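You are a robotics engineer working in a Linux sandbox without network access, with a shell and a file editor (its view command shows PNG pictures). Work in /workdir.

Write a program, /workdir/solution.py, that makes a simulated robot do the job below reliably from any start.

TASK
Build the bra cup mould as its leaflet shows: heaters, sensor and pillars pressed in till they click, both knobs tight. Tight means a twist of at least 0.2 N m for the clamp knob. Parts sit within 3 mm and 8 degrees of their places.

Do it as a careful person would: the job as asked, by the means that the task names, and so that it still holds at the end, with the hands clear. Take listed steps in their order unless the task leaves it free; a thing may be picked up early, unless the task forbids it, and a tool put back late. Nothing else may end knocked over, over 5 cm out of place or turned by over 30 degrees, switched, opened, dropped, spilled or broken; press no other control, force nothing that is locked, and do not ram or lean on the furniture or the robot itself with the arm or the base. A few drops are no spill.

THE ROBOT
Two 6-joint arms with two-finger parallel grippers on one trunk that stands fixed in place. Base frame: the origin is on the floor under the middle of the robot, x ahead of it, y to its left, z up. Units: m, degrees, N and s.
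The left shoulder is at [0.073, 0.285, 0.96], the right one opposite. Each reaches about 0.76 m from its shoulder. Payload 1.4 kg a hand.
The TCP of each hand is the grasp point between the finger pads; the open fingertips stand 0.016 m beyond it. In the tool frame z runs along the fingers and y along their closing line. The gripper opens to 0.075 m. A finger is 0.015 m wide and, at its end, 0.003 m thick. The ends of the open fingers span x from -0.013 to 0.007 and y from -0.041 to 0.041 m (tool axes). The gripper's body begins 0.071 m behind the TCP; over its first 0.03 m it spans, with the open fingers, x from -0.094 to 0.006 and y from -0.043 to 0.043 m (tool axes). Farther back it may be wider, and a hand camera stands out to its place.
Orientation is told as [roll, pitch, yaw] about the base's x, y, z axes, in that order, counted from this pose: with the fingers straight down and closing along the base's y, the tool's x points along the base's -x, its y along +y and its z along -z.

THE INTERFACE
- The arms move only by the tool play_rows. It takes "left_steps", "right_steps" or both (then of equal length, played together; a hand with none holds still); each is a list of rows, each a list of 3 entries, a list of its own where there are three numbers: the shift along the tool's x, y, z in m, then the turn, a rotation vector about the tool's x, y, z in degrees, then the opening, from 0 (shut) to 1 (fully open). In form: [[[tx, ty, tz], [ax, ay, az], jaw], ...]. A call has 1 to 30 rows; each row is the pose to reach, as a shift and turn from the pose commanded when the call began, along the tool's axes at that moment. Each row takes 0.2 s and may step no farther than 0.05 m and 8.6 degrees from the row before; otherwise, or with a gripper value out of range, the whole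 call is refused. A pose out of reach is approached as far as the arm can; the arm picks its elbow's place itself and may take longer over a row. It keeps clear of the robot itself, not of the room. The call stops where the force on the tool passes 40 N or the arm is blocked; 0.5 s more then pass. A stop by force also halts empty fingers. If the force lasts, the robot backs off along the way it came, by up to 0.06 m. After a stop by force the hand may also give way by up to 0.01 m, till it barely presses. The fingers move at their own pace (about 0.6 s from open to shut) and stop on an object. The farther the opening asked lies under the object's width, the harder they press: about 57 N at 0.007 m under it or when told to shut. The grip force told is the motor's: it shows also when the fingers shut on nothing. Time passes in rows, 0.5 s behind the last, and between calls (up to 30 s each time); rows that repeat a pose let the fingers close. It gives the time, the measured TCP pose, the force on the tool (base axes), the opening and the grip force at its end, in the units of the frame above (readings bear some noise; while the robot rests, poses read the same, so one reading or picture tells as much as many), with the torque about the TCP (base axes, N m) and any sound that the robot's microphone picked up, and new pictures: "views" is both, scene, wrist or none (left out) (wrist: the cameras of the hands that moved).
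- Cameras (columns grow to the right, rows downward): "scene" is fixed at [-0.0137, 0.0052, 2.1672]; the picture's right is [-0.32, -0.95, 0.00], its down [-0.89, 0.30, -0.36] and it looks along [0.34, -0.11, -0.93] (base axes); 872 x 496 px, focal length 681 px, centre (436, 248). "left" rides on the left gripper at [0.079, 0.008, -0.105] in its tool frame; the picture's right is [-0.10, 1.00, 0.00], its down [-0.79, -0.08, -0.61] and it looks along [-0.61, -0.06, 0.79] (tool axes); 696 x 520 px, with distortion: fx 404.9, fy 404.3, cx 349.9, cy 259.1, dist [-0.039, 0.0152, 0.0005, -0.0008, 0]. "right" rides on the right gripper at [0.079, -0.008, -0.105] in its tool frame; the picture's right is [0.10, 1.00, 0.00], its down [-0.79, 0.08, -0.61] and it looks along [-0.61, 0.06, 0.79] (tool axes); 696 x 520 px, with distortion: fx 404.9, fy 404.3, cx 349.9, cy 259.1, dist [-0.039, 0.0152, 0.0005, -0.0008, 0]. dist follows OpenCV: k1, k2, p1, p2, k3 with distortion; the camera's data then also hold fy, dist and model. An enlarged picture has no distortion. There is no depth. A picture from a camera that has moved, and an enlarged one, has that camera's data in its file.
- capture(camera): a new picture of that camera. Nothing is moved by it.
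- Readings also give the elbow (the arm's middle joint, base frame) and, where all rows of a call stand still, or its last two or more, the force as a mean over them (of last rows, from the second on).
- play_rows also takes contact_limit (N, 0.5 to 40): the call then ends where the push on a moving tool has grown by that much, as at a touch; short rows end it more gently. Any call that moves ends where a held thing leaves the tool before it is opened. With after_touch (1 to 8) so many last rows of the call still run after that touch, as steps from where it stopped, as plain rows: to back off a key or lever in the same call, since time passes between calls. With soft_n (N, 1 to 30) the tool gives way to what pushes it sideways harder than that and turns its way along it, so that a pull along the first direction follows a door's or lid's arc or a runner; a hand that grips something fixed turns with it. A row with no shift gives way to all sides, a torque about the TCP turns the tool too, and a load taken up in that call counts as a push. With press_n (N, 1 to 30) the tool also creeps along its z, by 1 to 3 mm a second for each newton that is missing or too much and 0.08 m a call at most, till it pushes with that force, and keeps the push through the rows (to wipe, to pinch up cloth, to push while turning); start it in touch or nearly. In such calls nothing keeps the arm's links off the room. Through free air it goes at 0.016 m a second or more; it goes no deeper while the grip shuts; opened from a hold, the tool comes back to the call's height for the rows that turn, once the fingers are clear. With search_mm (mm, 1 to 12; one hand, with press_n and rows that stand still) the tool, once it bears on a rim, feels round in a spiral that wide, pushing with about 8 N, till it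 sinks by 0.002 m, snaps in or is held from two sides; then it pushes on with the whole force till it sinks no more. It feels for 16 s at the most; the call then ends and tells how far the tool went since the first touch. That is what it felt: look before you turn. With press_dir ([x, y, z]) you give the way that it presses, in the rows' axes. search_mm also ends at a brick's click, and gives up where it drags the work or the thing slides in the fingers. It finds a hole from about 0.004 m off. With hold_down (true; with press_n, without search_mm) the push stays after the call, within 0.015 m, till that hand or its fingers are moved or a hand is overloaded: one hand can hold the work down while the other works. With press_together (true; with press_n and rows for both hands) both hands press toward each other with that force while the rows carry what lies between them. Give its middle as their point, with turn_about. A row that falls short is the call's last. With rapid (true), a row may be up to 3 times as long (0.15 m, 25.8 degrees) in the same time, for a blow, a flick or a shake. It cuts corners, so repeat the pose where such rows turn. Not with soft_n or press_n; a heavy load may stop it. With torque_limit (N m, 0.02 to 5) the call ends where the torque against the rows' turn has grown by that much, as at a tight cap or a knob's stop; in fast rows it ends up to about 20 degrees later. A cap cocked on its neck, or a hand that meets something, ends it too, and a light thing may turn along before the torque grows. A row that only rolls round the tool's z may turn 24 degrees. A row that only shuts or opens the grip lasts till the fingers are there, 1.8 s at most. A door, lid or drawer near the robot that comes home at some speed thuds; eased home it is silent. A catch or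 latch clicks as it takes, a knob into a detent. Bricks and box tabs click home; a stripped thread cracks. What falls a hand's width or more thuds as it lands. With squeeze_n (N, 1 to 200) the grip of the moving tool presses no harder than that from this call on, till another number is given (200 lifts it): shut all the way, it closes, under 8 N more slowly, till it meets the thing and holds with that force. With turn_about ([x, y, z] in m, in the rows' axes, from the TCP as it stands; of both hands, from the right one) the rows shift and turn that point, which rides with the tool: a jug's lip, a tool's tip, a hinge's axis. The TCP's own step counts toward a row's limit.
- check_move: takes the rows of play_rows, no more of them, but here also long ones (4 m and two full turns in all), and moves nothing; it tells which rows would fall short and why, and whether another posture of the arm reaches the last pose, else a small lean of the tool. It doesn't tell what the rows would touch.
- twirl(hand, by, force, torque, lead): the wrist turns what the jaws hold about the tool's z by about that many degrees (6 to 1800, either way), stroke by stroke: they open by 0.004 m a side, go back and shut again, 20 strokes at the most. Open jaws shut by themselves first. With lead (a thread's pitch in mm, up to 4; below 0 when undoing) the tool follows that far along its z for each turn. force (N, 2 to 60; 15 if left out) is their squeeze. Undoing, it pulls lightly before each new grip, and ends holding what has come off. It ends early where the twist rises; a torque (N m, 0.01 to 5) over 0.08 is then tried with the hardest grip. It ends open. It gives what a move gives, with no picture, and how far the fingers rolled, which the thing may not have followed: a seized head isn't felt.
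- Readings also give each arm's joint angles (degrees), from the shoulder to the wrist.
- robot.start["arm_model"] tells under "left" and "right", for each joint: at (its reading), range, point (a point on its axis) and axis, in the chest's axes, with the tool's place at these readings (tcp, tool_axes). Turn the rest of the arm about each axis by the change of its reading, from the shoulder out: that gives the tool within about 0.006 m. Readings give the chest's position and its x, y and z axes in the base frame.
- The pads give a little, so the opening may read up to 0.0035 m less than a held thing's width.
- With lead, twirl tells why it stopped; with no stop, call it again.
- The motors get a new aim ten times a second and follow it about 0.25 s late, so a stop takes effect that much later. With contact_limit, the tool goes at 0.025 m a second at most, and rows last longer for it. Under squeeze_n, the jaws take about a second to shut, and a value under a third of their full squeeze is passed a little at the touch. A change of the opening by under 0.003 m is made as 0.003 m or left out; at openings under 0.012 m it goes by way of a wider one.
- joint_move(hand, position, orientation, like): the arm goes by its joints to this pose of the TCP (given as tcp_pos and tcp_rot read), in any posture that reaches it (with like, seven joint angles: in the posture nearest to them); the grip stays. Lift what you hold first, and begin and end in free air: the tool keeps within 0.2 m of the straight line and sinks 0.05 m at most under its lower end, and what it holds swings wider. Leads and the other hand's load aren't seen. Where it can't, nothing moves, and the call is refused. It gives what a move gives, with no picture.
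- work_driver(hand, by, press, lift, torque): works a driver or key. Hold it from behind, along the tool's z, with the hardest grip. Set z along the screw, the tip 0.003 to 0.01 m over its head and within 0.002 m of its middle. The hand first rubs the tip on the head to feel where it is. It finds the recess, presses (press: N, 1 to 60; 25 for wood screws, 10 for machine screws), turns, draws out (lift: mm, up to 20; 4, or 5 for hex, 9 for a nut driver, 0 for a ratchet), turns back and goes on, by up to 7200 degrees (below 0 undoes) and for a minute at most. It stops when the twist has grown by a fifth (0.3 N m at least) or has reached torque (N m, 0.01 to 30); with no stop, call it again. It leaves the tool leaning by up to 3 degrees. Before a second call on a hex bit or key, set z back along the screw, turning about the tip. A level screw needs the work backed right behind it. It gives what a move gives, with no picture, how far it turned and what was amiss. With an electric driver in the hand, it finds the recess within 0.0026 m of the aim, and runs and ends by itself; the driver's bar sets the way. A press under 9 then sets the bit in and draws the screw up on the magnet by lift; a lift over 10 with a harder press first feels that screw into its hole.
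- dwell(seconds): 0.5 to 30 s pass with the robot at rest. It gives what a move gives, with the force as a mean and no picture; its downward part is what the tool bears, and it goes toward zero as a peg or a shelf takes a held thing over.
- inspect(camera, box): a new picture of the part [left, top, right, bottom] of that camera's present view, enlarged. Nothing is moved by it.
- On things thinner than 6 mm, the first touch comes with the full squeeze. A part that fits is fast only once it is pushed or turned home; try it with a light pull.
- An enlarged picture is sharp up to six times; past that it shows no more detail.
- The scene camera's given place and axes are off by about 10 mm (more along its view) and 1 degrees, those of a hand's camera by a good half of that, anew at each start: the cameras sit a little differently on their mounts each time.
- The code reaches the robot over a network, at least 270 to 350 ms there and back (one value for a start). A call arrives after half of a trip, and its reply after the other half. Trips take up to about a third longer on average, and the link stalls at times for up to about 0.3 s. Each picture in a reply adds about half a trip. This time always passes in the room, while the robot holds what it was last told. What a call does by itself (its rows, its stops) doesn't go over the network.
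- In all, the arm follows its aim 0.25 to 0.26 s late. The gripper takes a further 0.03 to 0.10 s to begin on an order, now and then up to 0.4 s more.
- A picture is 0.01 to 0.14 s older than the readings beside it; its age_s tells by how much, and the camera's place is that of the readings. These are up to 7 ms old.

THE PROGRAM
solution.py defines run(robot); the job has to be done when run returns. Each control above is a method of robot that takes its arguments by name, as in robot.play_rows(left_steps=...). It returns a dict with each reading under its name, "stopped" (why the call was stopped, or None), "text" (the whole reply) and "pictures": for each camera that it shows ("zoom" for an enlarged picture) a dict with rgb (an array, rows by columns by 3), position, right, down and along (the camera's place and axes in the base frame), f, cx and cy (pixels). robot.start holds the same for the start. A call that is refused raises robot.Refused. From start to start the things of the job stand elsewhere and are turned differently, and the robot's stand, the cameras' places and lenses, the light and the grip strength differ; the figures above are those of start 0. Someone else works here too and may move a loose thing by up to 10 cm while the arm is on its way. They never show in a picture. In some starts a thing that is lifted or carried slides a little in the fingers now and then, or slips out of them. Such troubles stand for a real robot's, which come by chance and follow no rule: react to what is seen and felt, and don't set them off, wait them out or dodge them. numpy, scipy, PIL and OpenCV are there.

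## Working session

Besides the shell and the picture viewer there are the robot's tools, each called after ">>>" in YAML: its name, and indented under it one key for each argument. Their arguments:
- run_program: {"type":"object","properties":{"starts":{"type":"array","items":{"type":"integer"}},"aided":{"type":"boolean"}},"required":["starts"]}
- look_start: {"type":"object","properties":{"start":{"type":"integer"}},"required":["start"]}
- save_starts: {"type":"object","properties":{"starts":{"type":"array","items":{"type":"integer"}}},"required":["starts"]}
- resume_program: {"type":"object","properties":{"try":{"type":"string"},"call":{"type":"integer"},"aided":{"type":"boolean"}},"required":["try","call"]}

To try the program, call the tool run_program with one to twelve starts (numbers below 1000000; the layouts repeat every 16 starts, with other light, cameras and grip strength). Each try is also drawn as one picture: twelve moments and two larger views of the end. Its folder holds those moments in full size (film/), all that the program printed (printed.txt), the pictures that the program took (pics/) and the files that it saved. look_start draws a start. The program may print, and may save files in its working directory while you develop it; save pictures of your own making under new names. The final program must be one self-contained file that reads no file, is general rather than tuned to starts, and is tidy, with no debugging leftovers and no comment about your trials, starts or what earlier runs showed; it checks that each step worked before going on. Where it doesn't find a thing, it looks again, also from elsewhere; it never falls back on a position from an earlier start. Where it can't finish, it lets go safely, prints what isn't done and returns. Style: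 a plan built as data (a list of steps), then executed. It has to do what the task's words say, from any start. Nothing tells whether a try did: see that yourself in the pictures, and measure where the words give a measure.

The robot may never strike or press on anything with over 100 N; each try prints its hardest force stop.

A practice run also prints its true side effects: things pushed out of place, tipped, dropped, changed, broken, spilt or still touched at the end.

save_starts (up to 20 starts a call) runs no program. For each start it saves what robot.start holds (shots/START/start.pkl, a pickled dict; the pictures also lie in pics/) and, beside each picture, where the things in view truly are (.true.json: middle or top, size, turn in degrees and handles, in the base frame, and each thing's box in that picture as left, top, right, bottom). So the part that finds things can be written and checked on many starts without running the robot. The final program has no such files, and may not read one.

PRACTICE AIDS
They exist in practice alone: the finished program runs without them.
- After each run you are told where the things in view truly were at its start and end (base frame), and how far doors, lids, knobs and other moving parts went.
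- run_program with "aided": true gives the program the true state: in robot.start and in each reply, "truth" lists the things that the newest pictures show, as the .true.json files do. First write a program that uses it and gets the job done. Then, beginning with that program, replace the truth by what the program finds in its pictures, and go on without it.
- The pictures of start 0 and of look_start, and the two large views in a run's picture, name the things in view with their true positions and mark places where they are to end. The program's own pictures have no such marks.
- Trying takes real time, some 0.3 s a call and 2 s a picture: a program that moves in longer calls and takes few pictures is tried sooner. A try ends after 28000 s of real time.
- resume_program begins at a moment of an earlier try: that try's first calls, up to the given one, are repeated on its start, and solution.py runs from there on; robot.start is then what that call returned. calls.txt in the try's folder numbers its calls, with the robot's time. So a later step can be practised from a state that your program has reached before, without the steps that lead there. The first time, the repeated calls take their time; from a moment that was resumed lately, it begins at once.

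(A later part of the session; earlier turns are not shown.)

```bash
cd /workdir; cat dev/src/30_arm.py; cat dev/off.py dev/devtail.py dev/exp22.py; cat tmp/nw.py; ls runs | tail -14; ls runs/051_start44 | grep -v pic | head -40
```

```text
# ------------------------------------------------------------------ the arms

SHOULDER, UPPER_ARM, FOREARM, WRIST, HAND_LENGTH, HAND_OFFSET = 0.02, 0.264, 0.2522, 0.074, 0.1663, 0.044
ELBOW_BEND = 13.76 * DEG
JOINT_RANGE = np.array([[-146, -86.8, 4, -86.8, -86.8, -116.8], [171, 116.8, 174, 86.8, 86.8, 116.8]]) * DEG
STIFFNESS = np.array([80.0, 80.0, 80.0, 10.0, 10.0, 10.0])
FRICTION = np.array([0.24, 0.85, 0.6, 0.4, 0.46, 0.42]) * DEG
AIM_NOISE = 0.35 * DEG
GEAR_GIVE = np.array([0.05, 0.07, 0.03, 0.4, 0.2, 0.0]) * DEG
GEAR_PLAY = np.array([0.2, 0.0, 0.0, 0.08, 0.07, 0.07]) * DEG
PLAY_TORQUE = np.array([0.2, 0.2, 0.2, 0.04, 0.04, 0.04])
LINK_MASSES = np.array([1.24, 0.85, 0.46, 0.35, 0.55])
# How far off may be: the base's place and turn, the joint zeros, the camera's place and turn.
ERROR_SIZES = np.repeat([20 * MM, 1.5 * DEG, 3 * DEG, 3 * DEG, 7 * MM, 0.4 * DEG], 3)
FULL_OPENING = 0.075
FOLDED = np.array([0, -40, 100, 76, 0, 0]) * DEG


def link_frames(q):
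    """Frames at the shoulder, the elbow, the two wrist joints and the TCP, in the arm's base."""
    q = np.moveaxis(q, -1, 0)
    shoulder = rot("z", q[0]) @ shift(SHOULDER) @ rot("y", q[1])
    elbow = shoulder @ shift(z=UPPER_ARM) @ rot("y", q[2] - ELBOW_BEND)
    pitch = elbow @ shift(z=FOREARM) @ rot("y", q[3] + ELBOW_BEND)
    yaw = pitch @ shift(z=WRIST) @ rot("x", q[4])
    return shoulder, elbow, pitch, yaw, yaw @ rot("z", q[5]) @ shift(HAND_OFFSET, 0, HAND_LENGTH)


def forward(q):
    return link_frames(q)[-1]


def backward(T):
    """Joint angles for TCP poses in the arm's base; not a number where out of reach."""
    wrist = (T @ shift(-HAND_OFFSET, 0, -HAND_LENGTH))[..., :3, 3]
    heading = np.arctan2(wrist[..., 1], wrist[..., 0])
    turned = rot("z", -heading) @ T
    pitch = np.arctan2(turned[..., 0, 2], turned[..., 2, 2]) % (2 * np.pi)
    yaw = -np.arcsin(np.clip(turned[..., 1, 2], -1, 1))
    rolled = rot("x", -yaw) @ rot("y", -pitch) @ turned
    out = np.hypot(wrist[..., 0], wrist[..., 1]) - SHOULDER - WRIST * np.sin(pitch)
    up = wrist[..., 2] - WRIST * np.cos(pitch)
    cosine = (out ** 2 + up ** 2 - UPPER_ARM ** 2 - FOREARM ** 2) / (2 * UPPER_ARM * FOREARM)
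    bend = np.arccos(np.where(np.abs(cosine) < 1, cosine, np.nan))
    lift = np.arctan2(out, up) - np.arctan2(FOREARM * np.sin(bend), UPPER_ARM + FOREARM * np.cos(bend))
    return np.stack([heading, lift, bend + ELBOW_BEND, pitch - lift - bend - ELBOW_BEND, yaw,
                     np.arctan2(rolled[..., 1, 0], rolled[..., 0, 0])], -1)


def joint_axes(q):
    """A point on each joint's axis, the axes, and the TCP pose."""
    shoulder, elbow, pitch, yaw, tcp = link_frames(q)
    points = np.array([np.zeros(3)] + [T[:3, 3] for T in (shoulder, elbow, pitch, yaw, yaw)])
    return points, np.array([Z, shoulder[:3, 1], elbow[:3, 1], pitch[:3, 1], yaw[:3, 0], yaw[:3, 2]]), tcp


def jacobian(q):
    points, axes, tcp = joint_axes(q)
    return np.c_[np.cross(axes, tcp[:3, 3] - points), axes].T


def holding_torque(q):
    """The torques with which the motors bear the arm's own weight."""
    p, axes, tcp = joint_axes(q)
    centres = np.array([(p[1] + p[2]) / 2, 0.45 * p[2] + 0.55 * p[3], 0.2 * p[3] + 0.8 * p[4], p[4],
                        p[4] + tcp[:3, :3] @ [0.005, 0, 0.085]])
    arms = np.cross(centres[None] - p[:, None], 9.81 * Z) * LINK_MASSES[:, None]
    return np.triu(np.einsum("jmk,jk->jm", arms, axes), -1).sum(1)


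def gear_slip(q, command):
    """How far the links trail what the motors read."""
    torque = STIFFNESS * (command - q) + holding_torque(q)
    return GEAR_GIVE * torque + GEAR_PLAY * np.tanh(torque / PLAY_TORQUE)


class Arm:
    """One arm: its calibrated kinematics, and moves that allow for its friction and softness.

    Joint angles are those of the links; only `motors` and `command` are as the motors read them.
    """

    def __init__(self, robot, side):
        self.robot, self.side = robot, side
        self.sign = 1 if side == "right" else -1
        self.mirror = np.array([self.sign, 1, 1, 1, self.sign, self.sign])
        self.limits = np.sort(JOINT_RANGE * self.mirror, 0)
        self.given_base = shift(0.06, -0.3 * self.sign, 0.96)
        self.errors, self.views = np.zeros(18), []
        self.read(robot.start)
        self.given_mount = inverse(self.given_base @ forward(self.motors)) @ given_place(robot.start["pictures"][side])
        self.command = self.motors.copy()
        self.opening = FULL_OPENING
        self.lags = np.array([-FRICTION, FRICTION])
        self.rising = np.ones(6, bool)
        self.rest, self.table_tone = FOLDED, np.zeros(3)
        self.held = self.grasp = self.seized = self.origin = None
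        self.loaded = self.lost = False
        self.heard = ""

    def read(self, reply):
        angles = np.delete(reply[self.side + "_joint angles"], 2) - np.array([0, 0, 0, 0, 90, 0])
        axes = Rotation.from_euler("xyz", reply[self.side + "_tcp_rot"], degrees=True).as_matrix()
        tcp = pose(reply[self.side + "_tcp_pos"], axes) @ rot("y", np.pi)
        self.motors = np.nanmean([angles * DEG * self.mirror, backward(inverse(self.given_base) @ tcp)], 0)
        self.width = reply[self.side + "_width"]
        self.reply = reply

    def call(self, control, **arguments):
        try:
            self.read(getattr(self.robot, control)(**arguments))
        except self.robot.Refused as refusal:
            raise Trouble(f"the {self.side} arm refused a move: {refusal}") from refusal
        self.heard += str(self.reply.get("heard") or "")
        return self.reply

    @property
    def base(self):
        return moved(self.given_base, self.errors[:6])

    @property
    def joints(self):
        return self.motors + self.errors[6:12] - gear_slip(self.motors, self.command)

    @property
    def tool(self):
        return self.base @ forward(self.joints)

    @property
    def mount(self):
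        return moved(self.given_mount, self.errors[12:])

    def solve(self, T):
        return backward(inverse(self.base) @ T)

    def room(self, q):
        """The least angle left to a joint's limit; below zero where out of reach."""
        motors = q - self.errors[6:12]
        room = np.minimum(motors - self.limits[0], self.limits[1] - motors)
        room[..., 2] = np.minimum(room[..., 2], np.minimum(q[..., 2], motors[..., 2]) - ELBOW_BEND - 12 * DEG)
        return np.nan_to_num(room.min(-1), nan=-1.0)

    def calibrate(self, place):
        """Refit the arm's errors, given where its camera truly is now."""
        self.views.append((self.motors - gear_slip(self.motors, self.command), place))
        joints, places = map(np.array, zip(*self.views))

        def misfit(sizes):
            errors = sizes * ERROR_SIZES
            camera = moved(self.given_base, errors[:6]) @ forward(joints + errors[6:12]) @ moved(self.given_mount, errors[12:])
            off = difference(camera @ shift(z=0.2), places @ shift(z=0.2))
            return np.r_[(off / np.repeat([0.5 * MM, 0.12 * DEG], 3)).ravel(), sizes]

        self.errors = least_squares(misfit, self.errors / ERROR_SIZES, loss="soft_l1", f_scale=2.0).x * ERROR_SIZES

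    def resync(self):
        """Make the commanded pose known again, by an absolute move to where the arm is."""
        T = self.given_base @ forward(self.motors)
        angles = Rotation.from_matrix((T @ rot("y", np.pi))[:3, :3]).as_euler("xyz", degrees=True)
        command = self.motors.copy()
        with contextlib.suppress(Trouble):
            self.call("joint_move", hand=self.side, position=T[:3, 3].tolist(), orientation=angles.tolist())
            self.command, self.lost = command, False

    def send(self, commands, **options):
        """Play motor commands as rows, split where they are too long."""
        steps, last, longest = [], self.command, np.array([0.045, 8 * DEG]) * (3 if options.get("rapid") else 1)
        for command in np.clip(commands, self.limits[0] + 0.3 * DEG, self.limits[1] - 0.3 * DEG):
            command[2] = max(command[2], ELBOW_BEND + 4 * DEG)
            for count in range(1, 80):
                part = np.linspace(last, command, count + 1)
                poses = forward(part)
                twists = difference(poses[1:], poses[:-1])
                if (np.linalg.norm(twists.reshape(-1, 2, 3), axis=2) < longest).all():
                    break
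            steps += list(part[1:])
            last = command
        while steps:
            twists = difference(inverse(forward(self.command)) @ forward(np.array(steps[:30])), np.eye(4))
            rows = [[t[:3].tolist(), (t[3:] / DEG).tolist(), self.opening / FULL_OPENING]
                    for t in itertools.takewhile(lambda t: np.linalg.norm(t[3:]) < 160 * DEG, twists)]
            self.call("play_rows", **{self.side + "_steps": rows}, **options)
            self.command, steps = steps[len(rows) - 1], steps[len(rows):]
            if self.reply["stopped"] or "short by" in self.reply["text"]:
                self.command, self.lost = self.motors.copy(), True
                raise Trouble(f"the {self.side} arm was stopped: {self.reply['stopped'] or 'out of reach'}")

    def burden(self, q):
        """The wrench with which the tool bears what it carries."""
        if not self.loaded:
            return np.zeros(6)
        weight = 9.81 * self.held.kind.mass * Z
        lever = forward(q)[:3, :3] @ (inverse(self.grasp.pose) @ shift(z=self.held.kind.middle))[:3, 3]
        return np.r_[weight, np.cross(lever, weight)]

    def follow(self, path, wrench=np.zeros(6), learn=True, opening=None, **options):
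        """Lead the links along joint angles, pushing with a wrench (or one for each point), once the fingers have an opening.

        Each motor that has to move is told to go farther by the lag that its friction causes. In free
        air the lag is learnt from where the arm comes to rest.
        """
        last, commands = self.joints, []
        if opening is not None:
            self.opening, commands = opening, [self.command]
        idle = np.abs(path - last).max(0) < 0.17 * DEG
        for q, push in zip(path, np.broadcast_to(wrench, (len(path), 6))):
            self.rising = np.where(np.abs(q - last) > 0.15 * DEG, q > last, self.rising)
            last = np.where(np.abs(q - last) > 0.15 * DEG, q, last)
            lag = np.where(idle, self.lags.mean(0), np.where(self.rising, self.lags[1], self.lags[0]))
            strain = jacobian(q).T @ push / STIFFNESS
            lag = lag + strain + jacobian(q).T @ self.burden(q) / STIFFNESS + idle * np.clip(strain / 8, -FRICTION, FRICTION)
            commands.append(q - self.errors[6:12] + gear_slip(q, q + lag) + lag)
        self.send(np.array(commands), **options)
        if learn:
            miss = np.clip(path[-1] - self.joints, -2 * DEG, 2 * DEG)
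            miss = 0.5 * miss - 0.35 * np.clip(miss, -AIM_NOISE, AIM_NOISE)
            self.lags += miss * np.where([~self.rising, self.rising], 1.0, 0.7)
            middle = np.clip(self.lags.mean(0), -4 * DEG, 4 * DEG)
            half = np.clip((self.lags[1] - self.lags[0]) / 2, 0.5 * FRICTION, 1.6 * FRICTION)
            self.lags = np.array([middle - half, middle + half])

    def reach(self, poses):
        path = self.solve(poses)
        if self.room(path).min() < -0.5 * DEG:
            raise Trouble(f"the {self.side} arm does not reach")
        return path

    def line(self, T, step=0.015, **options):
        """Move the tool straight to a pose."""
        twist = difference(T, self.tool)
        count = int(max(np.linalg.norm(twist[:3]) / step, np.linalg.norm(twist[3:]) / (5 * DEG))) + 1
        self.follow(self.reach(between(self.tool, T, count)), **options)

    def push(self, poses, forces, way=-Z, lever=np.zeros(3), **options):
        """Lead the tool through poses where it may touch things, with a force at each; tell whether nothing stopped it.

        The forces act along a way, and at a lever from the TCP.
        """
        path = self.reach(np.array(poses))
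        try:
            self.follow(path, np.outer(np.broadcast_to(forces, len(path)), np.r_[way, np.cross(lever, way)]), learn=False, **options)
        except Trouble:
            return False
        return True

    def relax(self):
        """Stop pushing, and bear no load."""
        self.loaded = False
        calm = self.motors + self.lags.mean(0)
        with contextlib.suppress(Trouble):
            self.send(np.linspace(self.command, calm, 2 + int(np.abs(calm - self.command).max() / (3 * DEG)))[1:])

    def miss(self, T):
        """How far the fingers are from a pose."""
        twist = difference(T, self.tool)
        return np.linalg.norm(twist[:3]) + 0.02 * np.linalg.norm(twist[3:])

    def settle(self, T, tolerance=1.5 * MM, tries=3):
        for _ in range(tries):
            if self.miss(T) < tolerance:
                break
            self.line(T)

    def grip(self, opening, **options):
        self.opening = float(np.clip(opening, 0, FULL_OPENING))
        self.send(np.array([self.command]), **options)
        return self.width

    def look(self):
        return Picture.of(self.robot.capture(camera=self.side)["pictures"][self.side], self.tool @ self.mount, self.table_tone)

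    def zoom(self, corners):
        """An enlarged picture of a part of what the camera sees."""
        data = self.robot.inspect(camera=self.side, box=[float(v) for v in corners])["pictures"]["zoom"]
        given = self.given_base @ forward(self.motors) @ self.given_mount
        return Picture.of(data, self.tool @ self.mount @ inverse(given) @ given_place(data), self.table_tone)
import sys,glob; sys.path[:0]=['/workdir','/workdir/dev']
import solution; from pic import *
solution.log=lambda *a:None
def load(run,n=None):
    fs=sorted(glob.glob(f'/workdir/runs/{run}/cp*.pkl'),key=lambda f:int(f.split('/cp')[-1][:-4]))
    return upgrade(undump(f'/workdir/runs/{run}/'+(f'cp{n}.pkl' if isinstance(n,int) else n) if n else fs[-1]))
def sides(run): return {int(l.split()[0][1:]):l.split("'")[3] for l in open(f'/workdir/runs/{run}/log.txt') if ' capture ' in l}
def P(run,n): return unkeep(f'/workdir/runs/{run}/p{n}.pic')
def marked(p,items,others=None):
    im=p.rgb.copy()
    for shape,T in items:
        pts,px,n,sg=shape.trace(p,T,others)
        if len(px)<2: continue
        gap,st=p.edges(px,n,sg,2.0)
        for v,g,s in zip(px,gap,st): cv2.circle(im,tuple(int(x) for x in v*8),9,(0,255,0) if abs(g)<1 and s>0.6*EDGE else (255,0,255),-1,cv2.LINE_AA,3)
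    return im
# ---- development aids (never in the final program)
import pickle, os, time, sys, traceback
np.set_printoptions(precision=2, suppress=True, linewidth=200)
def watchdog(seconds):
    import threading, signal
    def bark():
        time.sleep(seconds); print('WATCHDOG', flush=True); os.kill(os.getpid(), signal.SIGINT); time.sleep(10); os._exit(3)
    threading.Thread(target=bark, daemon=True).start()
class Tap:
    """counts and logs calls"""
    def __init__(s, robot, n=0):
        s.robot, s.n, s.start, s.Refused = robot, n, robot.start, robot.Refused
        s.truth = robot.start.get('truth'); s.f = open('log.txt', 'a'); s.t0=time.time()
    def __getattr__(s, name):
        def call(**k):
            r = getattr(s.robot, name)(**k); s.n += 1
            if r.get('truth'): s.truth = r['truth']
            if r.get('truth') and r.get('pictures'):
                with open('truth.pkl', 'ab') as f: pickle.dump((s.n, r['truth']), f)
            h = k.get('hand') or ('left' if 'left_steps' in k else 'right')
            if 'time' in r:
                extra = ' | '.join(l for l in r['text'].split('\n') if not l.startswith(('left_', 'right_', 'chest', 'time', 'stops so far', 'truth')) and 'joints allow a turn' not in l)[:400]
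                s.f.write(f"   #{s.n} t{r['time']} {name} {h[0]} n{len(k.get(h+'_steps',[]))} p{r[h+'_tcp_pos']} F{r[h+'_wrist_force']} w{r[h+'_width']} g{r[h+'_grasp_force']} {extra}\n")
            else: s.f.write(f"   #{s.n} {name} {k}\n")
            s.f.flush()
            return r
        return call
def log(*a):
    with open('log.txt', 'a') as f: print(*a, file=f)
def mm(twist): return (np.asarray(twist) / np.repeat([MM, DEG], 3)).round(1)
class _P(pickle.Pickler):
    def persistent_id(s, o):
        if isinstance(o, Tap): return 'robot'
        if isinstance(o, type) and globals().get(o.__name__) is o and o.__module__==__name__: return 'g:' + o.__name__
        if type(o).__name__ == 'Kind': return 'g:' + next(k for k, v in globals().items() if v is o)
def dump(obj, name):
    with open(name, 'wb') as f: _P(f).dump(obj)
def undump(name, robot=None):
    class U(pickle.Unpickler):
        def persistent_load(s, i): return robot if i == 'robot' else globals()[i[2:]]
    return U(open(name, 'rb')).load()
def checkpoint(bench, tap):
    dump(bench, f'cp{tap.n}.pkl'); log('CHECKPOINT', tap.n)
def keep(picture, name):
    dump((cv2.imencode('.jpg', picture.rgb, [1, 96])[1], picture.f, picture.centre, picture.place, picture.screen, picture.table_tone), name + '.pic')
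def unkeep(name):
    j, f, c, place, screen, *tone = undump(name)
    return Picture(cv2.imdecode(j, 1), f, c, place, *tone).cover(screen)
def overlay(picture, items, name, scale=1, crop=None):
    im = cv2.resize(picture.rgb, None, fx=scale, fy=scale, interpolation=cv2.INTER_CUBIC); allp=[]
    for shape, T in items:
        px = shape.trace(picture, T)[1]; allp.append(px)
        for u in px: cv2.circle(im, tuple(int(v) for v in ((u + 0.5) * scale - 0.5) * 8), 4, (0, 255, 0), -1, cv2.LINE_AA, 3)
    if crop:
        c=np.concatenate(allp); c=((c.min(0)+c.max(0))/2*scale).astype(int); a=np.maximum(c-crop,0); im=im[a[1]:a[1]+2*crop,a[0]:a[0]+2*crop]
    cv2.imwrite(name, im[..., ::-1])

cv2.setNumThreads(1)
def rss():
    import resource
    return resource.getrusage(resource.RUSAGE_SELF).ru_maxrss // 1024
def profiled(f):
    def g(robot):
        import cProfile, pstats
        p = cProfile.Profile(time.process_time)
        try: return p.runcall(f, robot)
        finally: pstats.Stats(p, stream=open('prof.txt', 'w')).sort_stats('cumtime').print_stats(45)
    return g

def upgrade(B):
    for a in B.arms:
        if not hasattr(a, 'rest'):
            a.rest = watching_posture(a, B.mould.middle); a.origin = None
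            a.table_tone = np.median(B.table_tones[a.side], 0) if len(B.table_tones[a.side]) else np.zeros(3)
            B.table_tones[a.side] = [np.reshape(B.table_tones[a.side], (-1, 3))]
    if not hasattr(B, 'setbacks'):
        B.setbacks, B.troubled = 0, False
        for t in B.things: t.sure = t.done or t.merit > 1.05
    return B
def light_dump(B, name):
    keep_ = B.last_pictures, B.table_tones, B.spots, B.bare
    B.last_pictures = B.table_tones = B.spots = B.bare = None
    try: dump(B, name)
    finally: B.last_pictures, B.table_tones, B.spots, B.bare = keep_
def note_aim(B, arm, place):
    B.aim = arm, place; light_dump(B, f'aim{arm.robot.n}.pkl'); del B.aim

def note_trouble(B, step, e):
    tap = B.arms[0].robot
    log('TROUBLE', tap.n, step.name, ':', e, '@', '>'.join(f.name for f in traceback.extract_tb(e.__traceback__)[1:])); dump(B, f'end{tap.n}.pkl')
    if not isinstance(e, Trouble):
        log('CRASH', traceback.format_exc())
        if STOP_ON_CRASH: print('CRASH', traceback.format_exc()[-300:]); raise SystemExit
    B.troubles = getattr(B, 'troubles', 0) + 1
    B.not_home = getattr(B, 'not_home', 0) + ('not home' in str(e))
    if B.troubles > MAX_TROUBLES or B.not_home > 2 and not B.fitted(HEATER): print('TOO MANY'); raise SystemExit
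MAX_TROUBLES = 14
STOP_ON_CRASH = True
def go(B, tap, first=0, last=99, tries=15):
    for step in PLAN[first:last]:
        if step.action is fit_part and B.fitted(step.arguments[0]) >= step.arguments[1]: continue
        log('STEP', step.name, tap.n, 'cpu', round(time.process_time()), 'wall', round(time.time() - tap.t0), 'MB', rss_now(), rss())
        try: ok = attempt(B, replace(step, tries=min(step.tries, tries)))
        except Exception:
            log('CRASH', traceback.format_exc()); print('CRASH', traceback.format_exc()[-300:]); dump(B, f'end{tap.n}.pkl'); return False
        checkpoint(B, tap)
        if not ok:
            print('FAILED', step.name); log('FAILED', step.name); return False
    print('END', tap.n, 'cpu', round(time.process_time()), 'MB', rss()); log('END', tap.n, round(time.time() - tap.t0)); return True

DROPS = []   # kinds whose next carry ends in a drop (practice only)
def inject_drops(seed):
    g = np.random.default_rng(seed); steer = Bench.steer
    def dropping(B, arm, goals, opening):
        if arm.held and DROPS and arm.held.kind is DROPS[0] and arm.held.host is None and arm.loaded and getattr(arm, 'fresh', False):
            path = route(arm, arm.joints, goals[0], B.obstacles(arm), laden_balls(arm, arm.width), B.chance)
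            if path is not None:
                DROPS.pop(0); arm.follow(path[:max(2, int(len(path) * g.uniform(0.0, 0.25)))])
                log('DROP', arm.held.kind.name, arm.robot.n, (held_pose(arm)[:3, 3] / MM).round())
                arm.grip(min(arm.width + 0.012, 0.075)); arm.grip(0)
                arm.width = 0.0
                raise Trouble(f'the {arm.held.kind.name} has slipped out (injected)')
        arm.fresh = False
        return steer(B, arm, goals, opening)
    Bench.steer = dropping
    lift_ = globals()['lift']
    def lifting(B, arm):
        lift_(B, arm); arm.fresh = True
    globals()['lift'] = lifting
def limit_searches(calls):
    search, look = Bench.search, Bench.look
    def searching(B, kind, near=None):
        B.search_from = B.arms[0].robot.n; log('SEARCH', kind.name, B.search_from)
        try: return search(B, kind, near)
        finally: log('SEARCHED', kind.name, B.arms[0].robot.n - B.search_from, 'missing', B.missing(kind)); B.search_from = None
    def looking(B, arm):
        if getattr(B, 'search_from', None) and arm.robot.n - B.search_from > calls: raise GiveUp
        return look(B, arm)
    Bench.search, Bench.look = searching, looking
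class GiveUp(BaseException): pass
def run(robot):
    watchdog(10500)
    start = int(os.getcwd().split('start')[-1]) if 'start' in os.getcwd() else 0
    inject_drops(start)
    DROPS[:] = {33: [PILLAR], 44: [HEATER, PILLAR], 39: [PILLAR, KNOB], 42: [SENSOR, PILLAR], 56: [PILLAR, KNOB]}.get(start, [])
    limit_searches(150)
    tap = Tap(robot); B = Bench(tap)
    try: go(B, tap)
    except GiveUp: print('gave up search'); dump(B, f'end{tap.n}.pkl')
import sys; sys.path[:0]=['/workdir/dev']
from off import *
import solution as S
def parts(B,arm):
    edge = min(0.18, B.table[0, 3] + B.front - 0.05)
    d={'trunk':TRUNK,'platform':box((-0.2, edge), (-0.47, 0.47), (0.835, 0.9)),'berth':berth(B.other(arm),B.other(arm).rest),'berthnow':berth(B.other(arm),B.other(arm).joints),'nb':NEIGHBOURS.at(B.table),'leaflet':B.leaflet}
    for k,t in enumerate(B.things):
        if not B.holder(t): d[f'{t.kind.name}{k}']=t.solids
    return d
def report(B,arm,q,name):
    balls=laden_balls(arm,max(arm.width,arm.opening))
    g={k:clearance(arm,q[None],s,balls)[0] for k,s in parts(B,arm).items()}
    print(' ',name,arm.side,(q/DEG).round(),'tcp',(arm.base@forward(q))[:3,3].round(3),'low',round(lowest(arm,q,balls)-TABLE,3),'room',round(arm.room(q)/DEG,1),{k:round(v*1000) for k,v in g.items() if v<.02})
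if __name__=='__main__':
  for run,n in (('051_start44',387),('051_start44',405),('051_start48',332),('051_start56',503),('051_start56',511)):
    B=undump(f'runs/{run}/end{n}.pkl'); print(run,n)
    for arm in B.arms:
        print(' ',arm.side,'folded',B.folded(arm),'held',arm.held and arm.held.kind.name,arm.width,arm.opening)
        report(B,arm,arm.joints,'now')
        if not B.folded(arm): report(B,arm,arm.rest,'rest')
050_start6
050_start7
051_start33
051_start36
051_start39
051_start41
051_start42
051_start43
051_start44
051_start46
051_start47
051_start48
051_start50
051_start56
aim157.pkl
aim173.pkl
aim197.pkl
aim213.pkl
aim234.pkl
aim254.pkl
aim270.pkl
aim307.pkl
aim319.pkl
aim330.pkl
aim342.pkl
aim355.pkl
aim374.pkl
aim421.pkl
aim443.pkl
aim486.pkl
aim510.pkl
aim528.pkl
aim550.pkl
aim570.pkl
aim592.pkl
aim614.pkl
aim638.pkl
aim657.pkl
aim678.pkl
aim702.pkl
aim725.pkl
aim819.pkl
calls.txt
cp114.pkl
cp148.pkl
cp184.pkl
cp244.pkl
cp281.pkl
cp386.pkl
cp456.pkl
cp499.pkl
cp519.pkl
cp52.pkl
cp538.pkl
```

```bash
cd /workdir; python3 tmp/nw.py; grep -h "TROUBLE" runs/051_start44/log.txt runs/051_start48/log.txt runs/051_start56/log.txt | cut -c1-220; cat dev/src/10_geometry.py | sed -n 60,130p
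```

```text
051_start44 387
  right folded True held None 0.034 0.034
  now right [  9. -37. 107.  79. -10. -20.] tcp [ 0.21 -0.26  1.08] low 0.324 room 7.0 {'berthnow': -13}
  left folded False held None 0.032 0.032
  now left [-71.  81.  29.  68. -42.  96.] tcp [ 0.38 -0.17  0.81] low 0.035 room 3.7 {'platform': 17, 'berth': 16, 'berthnow': 18}
  rest left [-14. -37. 106.  79.  18.  30.] tcp [0.21 0.23 1.09] low 0.335 room 6.4 {}
051_start44 405
  right folded True held None 0.034 0.034
  now right [  9. -37. 107.  79. -10. -20.] tcp [ 0.21 -0.26  1.08] low 0.324 room 7.0 {'berthnow': -5}
  left folded False held None 0.032 0.032
  now left [-71.  80.  33.  63. -44.  96.] tcp [ 0.38 -0.17  0.8 ] low 0.032 room 7.6 {'platform': 15, 'berth': 19}
  rest left [-14. -37. 106.  79.  18.  30.] tcp [0.21 0.23 1.09] low 0.335 room 6.4 {}
051_start48 332
  right folded True held None 0.0748 0.075
  now right [  5. -36. 108.  80.  -5. -16.] tcp [ 0.21 -0.28  1.07] low 0.313 room 7.0 {}
  left folded False held heater 0.0148 0.0
  now left [-60.  72.  47.  22.  22.  23.] tcp [ 0.32 -0.27  0.77] low 0.011 room 20.3 {}
  rest left [-15. -37. 104.  79.  21.  34.] tcp [0.19 0.22 1.1 ] low 0.343 room 6.5 {}
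051_start56 503
  right folded True held None 0.0745 0.075
  now right [ 13. -38. 105.  79. -17. -28.] tcp [ 0.21 -0.23  1.09] low 0.334 room 7.6 {}
  left folded False held None 0.0292 0.029
  now left [-69.  43. 101. -10. -32. -29.] tcp [ 0.32 -0.17  0.8 ] low 0.041 room 54.4 {'platform': 15}
  rest left [ -9. -36. 106.  80.  12.  16.] tcp [0.21 0.25 1.08] low 0.326 room 8.3 {}
051_start56 511
  right folded False held None 0.0289 0.029
  now right [ 45.  14. 145.   6.  44.  74.] tcp [ 0.31 -0.17  0.79] low 0.03 room 27.9 {'platform': 15}
  rest right [ 13. -37. 105.  79. -17. -28.] tcp [ 0.21 -0.23  1.09] low 0.335 room 7.6 {}
  left folded True held None 0.0292 0.029
  now left [ -9. -37. 107.  79.  12.  17.] tcp [0.21 0.25 1.08] low 0.325 room 8.9 {}
TROUBLE 142 fetch the parts that lie out of the way : the heater has slipped out (injected) @ fetch_strays>move_aside>move>carry>put>bring>travel>dropping
TROUBLE 352 fit heater 4 of 4 : the heater does not find its seat @ fit_part>move>carry>put>insert
TROUBLE 387 fit sensor 1 of 1 : the left arm finds no free way @ fit_part>move>carry>approach>view>travel>fold>dropping>steer
TROUBLE 389 fit sensor 1 of 1 : the left arm finds no free way @ fit_part>move>carry>approach>view>travel>fold>dropping>steer
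TROUBLE 391 fit sensor 1 of 1 : the left arm finds no free way @ fit_part>move>carry>approach>view>travel>fold>dropping>steer
TROUBLE 393 fit sensor 1 of 1 : the left arm finds no free way @ fit_part>move>carry>approach>view>travel>fold>dropping>steer
TROUBLE 395 fit sensor 1 of 1 : the left arm finds no free way @ fit_part>move>carry>approach>view>travel>fold>dropping>steer
TROUBLE 397 fit sensor 1 of 1 : the left arm finds no free way @ fit_part>move>carry>approach>view>travel>fold>dropping>steer
TROUBLE 399 fit sensor 1 of 1 : the left arm finds no free way @ fit_part>move>carry>approach>view>travel>fold>dropping>steer
TROUBLE 401 fit sensor 1 of 1 : the left arm finds no free way @ fit_part>move>carry>approach>view>travel>fold>dropping>steer
TROUBLE 403 fit sensor 1 of 1 : the left arm finds no free way @ fit_part>move>carry>approach>view>travel>fold>dropping>steer
TROUBLE 405 fit sensor 1 of 1 : the left arm finds no free way @ fit_part>move>carry>approach>view>travel>fold>dropping>steer
TROUBLE 468 fit pillar 1 of 4 : the pillar has slipped out (injected) @ fit_part>move>carry>put>bring>travel>dropping
TROUBLE 166 fetch the parts that lie out of the way : the fingers missed the heater @ fetch_strays>move_aside>move>carry>seize
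TROUBLE 205 fetch the parts that lie out of the way : no grasp takes a heater to its place @ fetch_strays>move_aside>move>make_room
TROUBLE 213 fetch the parts that lie out of the way : no grasp takes a heater to its place @ fetch_strays>move_aside>move>make_room
TROUBLE 223 fetch the parts that lie out of the way : no grasp takes a heater to its place @ fetch_strays>move_aside>move>make_room
TROUBLE 229 fetch the parts that lie out of the way : no grasp takes a heater to its place @ fetch_strays>move_aside>move>make_room
TROUBLE 235 fetch the parts that lie out of the way : no grasp takes a heater to its place @ fetch_strays>move_aside>move>make_room
TROUBLE 245 fetch the parts that lie out of the way : no grasp takes a heater to its place @ fetch_strays>move_aside>move>make_room
TROUBLE 251 fetch the parts that lie out of the way : no grasp takes a heater to its place @ fetch_strays>move_aside>move>make_room
TROUBLE 268 fit heater 1 of 4 : the right arm was stopped: stopped in row 6 (right hand): the held thing left the tool; the commanded pose is now the measured one @ fit_part>move>carry>put>bring>travel>dropping>steer>fol
TROUBLE 316 fit heater 2 of 4 : the heater is not where it was @ fit_part>move>carry>approach
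TROUBLE 332 fit heater 2 of 4 : the left arm finds no free way @ fit_part>move>carry>put>bring>travel>dropping>steer
TROUBLE 352 fit heater 2 of 4 : the left arm finds no free way @ fit_part>move>carry>put>bring>travel>dropping>steer
TROUBLE 369 fit heater 2 of 4 : the left arm finds no free way @ fit_part>move>carry>put>bring>travel>dropping>steer
TROUBLE 386 fit heater 2 of 4 : the left arm finds no free way @ fit_part>move>carry>put>bring>travel>dropping>steer
TROUBLE 405 fit heater 2 of 4 : the left arm finds no free way @ fit_part>move>carry>put>bring>travel>dropping>steer
TROUBLE 125 fetch the parts that lie out of the way : the pillar has slipped out (injected) @ fetch_strays>move_aside>move>make_room>move_aside>move>carry>put>bring>travel>dropping
TROUBLE 160 fetch the parts that lie out of the way : the rack can not be shifted out of the way @ fetch_strays>move_aside>move>make_room>shift_rack
TROUBLE 162 fetch the parts that lie out of the way : the rack can not be shifted out of the way @ fetch_strays>move_aside>move>make_room>shift_rack
TROUBLE 164 fetch the parts that lie out of the way : the rack can not be shifted out of the way @ fetch_strays>move_aside>move>make_room>shift_rack
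TROUBLE 182 fetch the parts that lie out of the way : the pillar is not where it was @ fetch_strays>move_aside>move>carry>approach
TROUBLE 242 fetch the parts that lie out of the way : the rack can not be shifted out of the way @ fetch_strays>move_aside>move>make_room>shift_rack
TROUBLE 244 fetch the parts that lie out of the way : the rack can not be shifted out of the way @ fetch_strays>move_aside>move>make_room>shift_rack
TROUBLE 246 fetch the parts that lie out of the way : the rack can not be shifted out of the way @ fetch_strays>move_aside>move>make_room>shift_rack
TROUBLE 473 fit sensor 1 of 1 : the sensor does not find its seat @ fit_part>move>carry>put>insert
TROUBLE 489 fit sensor 1 of 1 : the sensor is not where it was @ fit_part>move>carry>approach
TROUBLE 503 fit sensor 1 of 1 : the left arm finds no free way @ fit_part>move>carry>approach>travel>dropping>steer
TROUBLE 511 fit sensor 1 of 1 : the right arm finds no free way @ fit_part>move>carry>approach>travel>dropping>steer
TROUBLE 522 fit sensor 1 of 1 : the left arm finds no free way @ fit_part>move>carry>approach>travel>dropping>steer
TROUBLE 530 fit sensor 1 of 1 : the left arm finds no free way @ fit_part>move>carry>approach>travel>dropping>steer
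TROUBLE 538 fit sensor 1 of 1 : the right arm finds no free way @ fit_part>move>carry>approach>travel>dropping>steer
    """The pose laid level at a height."""
    return shift(*T[:2, 3], height) @ rot("z", np.arctan2(T[1, 0], T[0, 0]))


def angle_between(a, b):
    return np.arccos(np.clip(np.sum(unit(a) * unit(b), -1), -1, 1))


def tool_axes(heading, tilt, spin=0.0):
    """Fingers down, leaning by tilt toward heading with the camera below, then spun."""
    return rot("z", heading) @ rot("y", np.pi - tilt) @ rot("z", spin)


def grid(*values):
    return [v.ravel() for v in np.meshgrid(*values, indexing="ij")]


class Solids:
    """A set of boxes and cylinders, with signed distances and sight lines."""

    def __init__(self, poses=(), halves=(), rounds=()):
        self.poses = np.reshape(poses, (-1, 4, 4))
        self.halves = np.reshape(halves, (-1, 3))
        self.rounds = np.array(rounds, bool)

    def __add__(self, other):
        return Solids(np.r_[self.poses, other.poses], np.r_[self.halves, other.halves],
                      np.r_[self.rounds, other.rounds])

    def at(self, T):
        return Solids(T @ self.poses, self.halves, self.rounds)

    def distance(self, points, far=0.06):
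        """Distance of each point from the nearest solid, told up to far."""
        cloud = points.reshape(-1, 3)
        result = np.full(len(cloud), far)
        x, y, z = np.ascontiguousarray(cloud.T)
        for T, half, is_round in zip(self.poses, self.halves, self.rounds):
            span = np.abs(T[:3, :3]) @ half + far
            near = np.flatnonzero((np.abs(z - T[2, 3]) < span[2]) & (np.abs(x - T[0, 3]) < span[0])
                                  & (np.abs(y - T[1, 3]) < span[1]))
            if len(near):
                local = np.abs((cloud[near] - T[:3, 3]) @ T[:3, :3])
                if is_round:
                    local[:, 0], local[:, 1] = np.hypot(local[:, 0], local[:, 1]), -1.0
                out = local - half
                gap = np.linalg.norm(np.maximum(out, 0), axis=1) + np.minimum(out.max(1), 0)
                result[near] = np.minimum(result[near], gap)
        return result.reshape(points.shape[:-1])

    def hide(self, points, eye, depth=0.3 * MM):
        """Which points lie behind a solid that is shrunk by depth, seen from the eye."""
        axes, half = self.poses[:, :3, :3], (self.halves - depth)[:, None]
        start = (points - self.poses[:, None, :3, 3]) @ axes
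        way = (eye - points) @ axes + 1e-12
        enter, leave = (-start - half * np.sign(way)) / way, (-start + half * np.sign(way)) / way
        a, b = np.sum(way[..., :2] ** 2, 2), np.sum((start * way)[..., :2], 2)
        root = np.sqrt(np.maximum(b * b - a * (np.sum(start[..., :2] ** 2, 2) - half[..., 0] ** 2), 0))
        enter[self.rounds, :, :2] = ((-b - root) / a)[self.rounds, :, None]
        leave[self.rounds, :, :2] = ((-b + root) / a)[self.rounds, :, None]
        return np.any(np.maximum(enter.max(2), 0.002) < np.minimum(leave.min(2), 0.9), 0)


def box(x, y, z):
    """A box from its three ranges."""
    span = np.array([x, y, z], float)
    return Solids([shift(*span.mean(1))], [(span[:, 1] - span[:, 0]) / 2], [False])


def cylinder(radius, z, x=0.0, y=0.0):
    return Solids([shift(x, y, (z[0] + z[1]) / 2)], [[radius, radius, (z[1] - z[0]) / 2]], [True])
```

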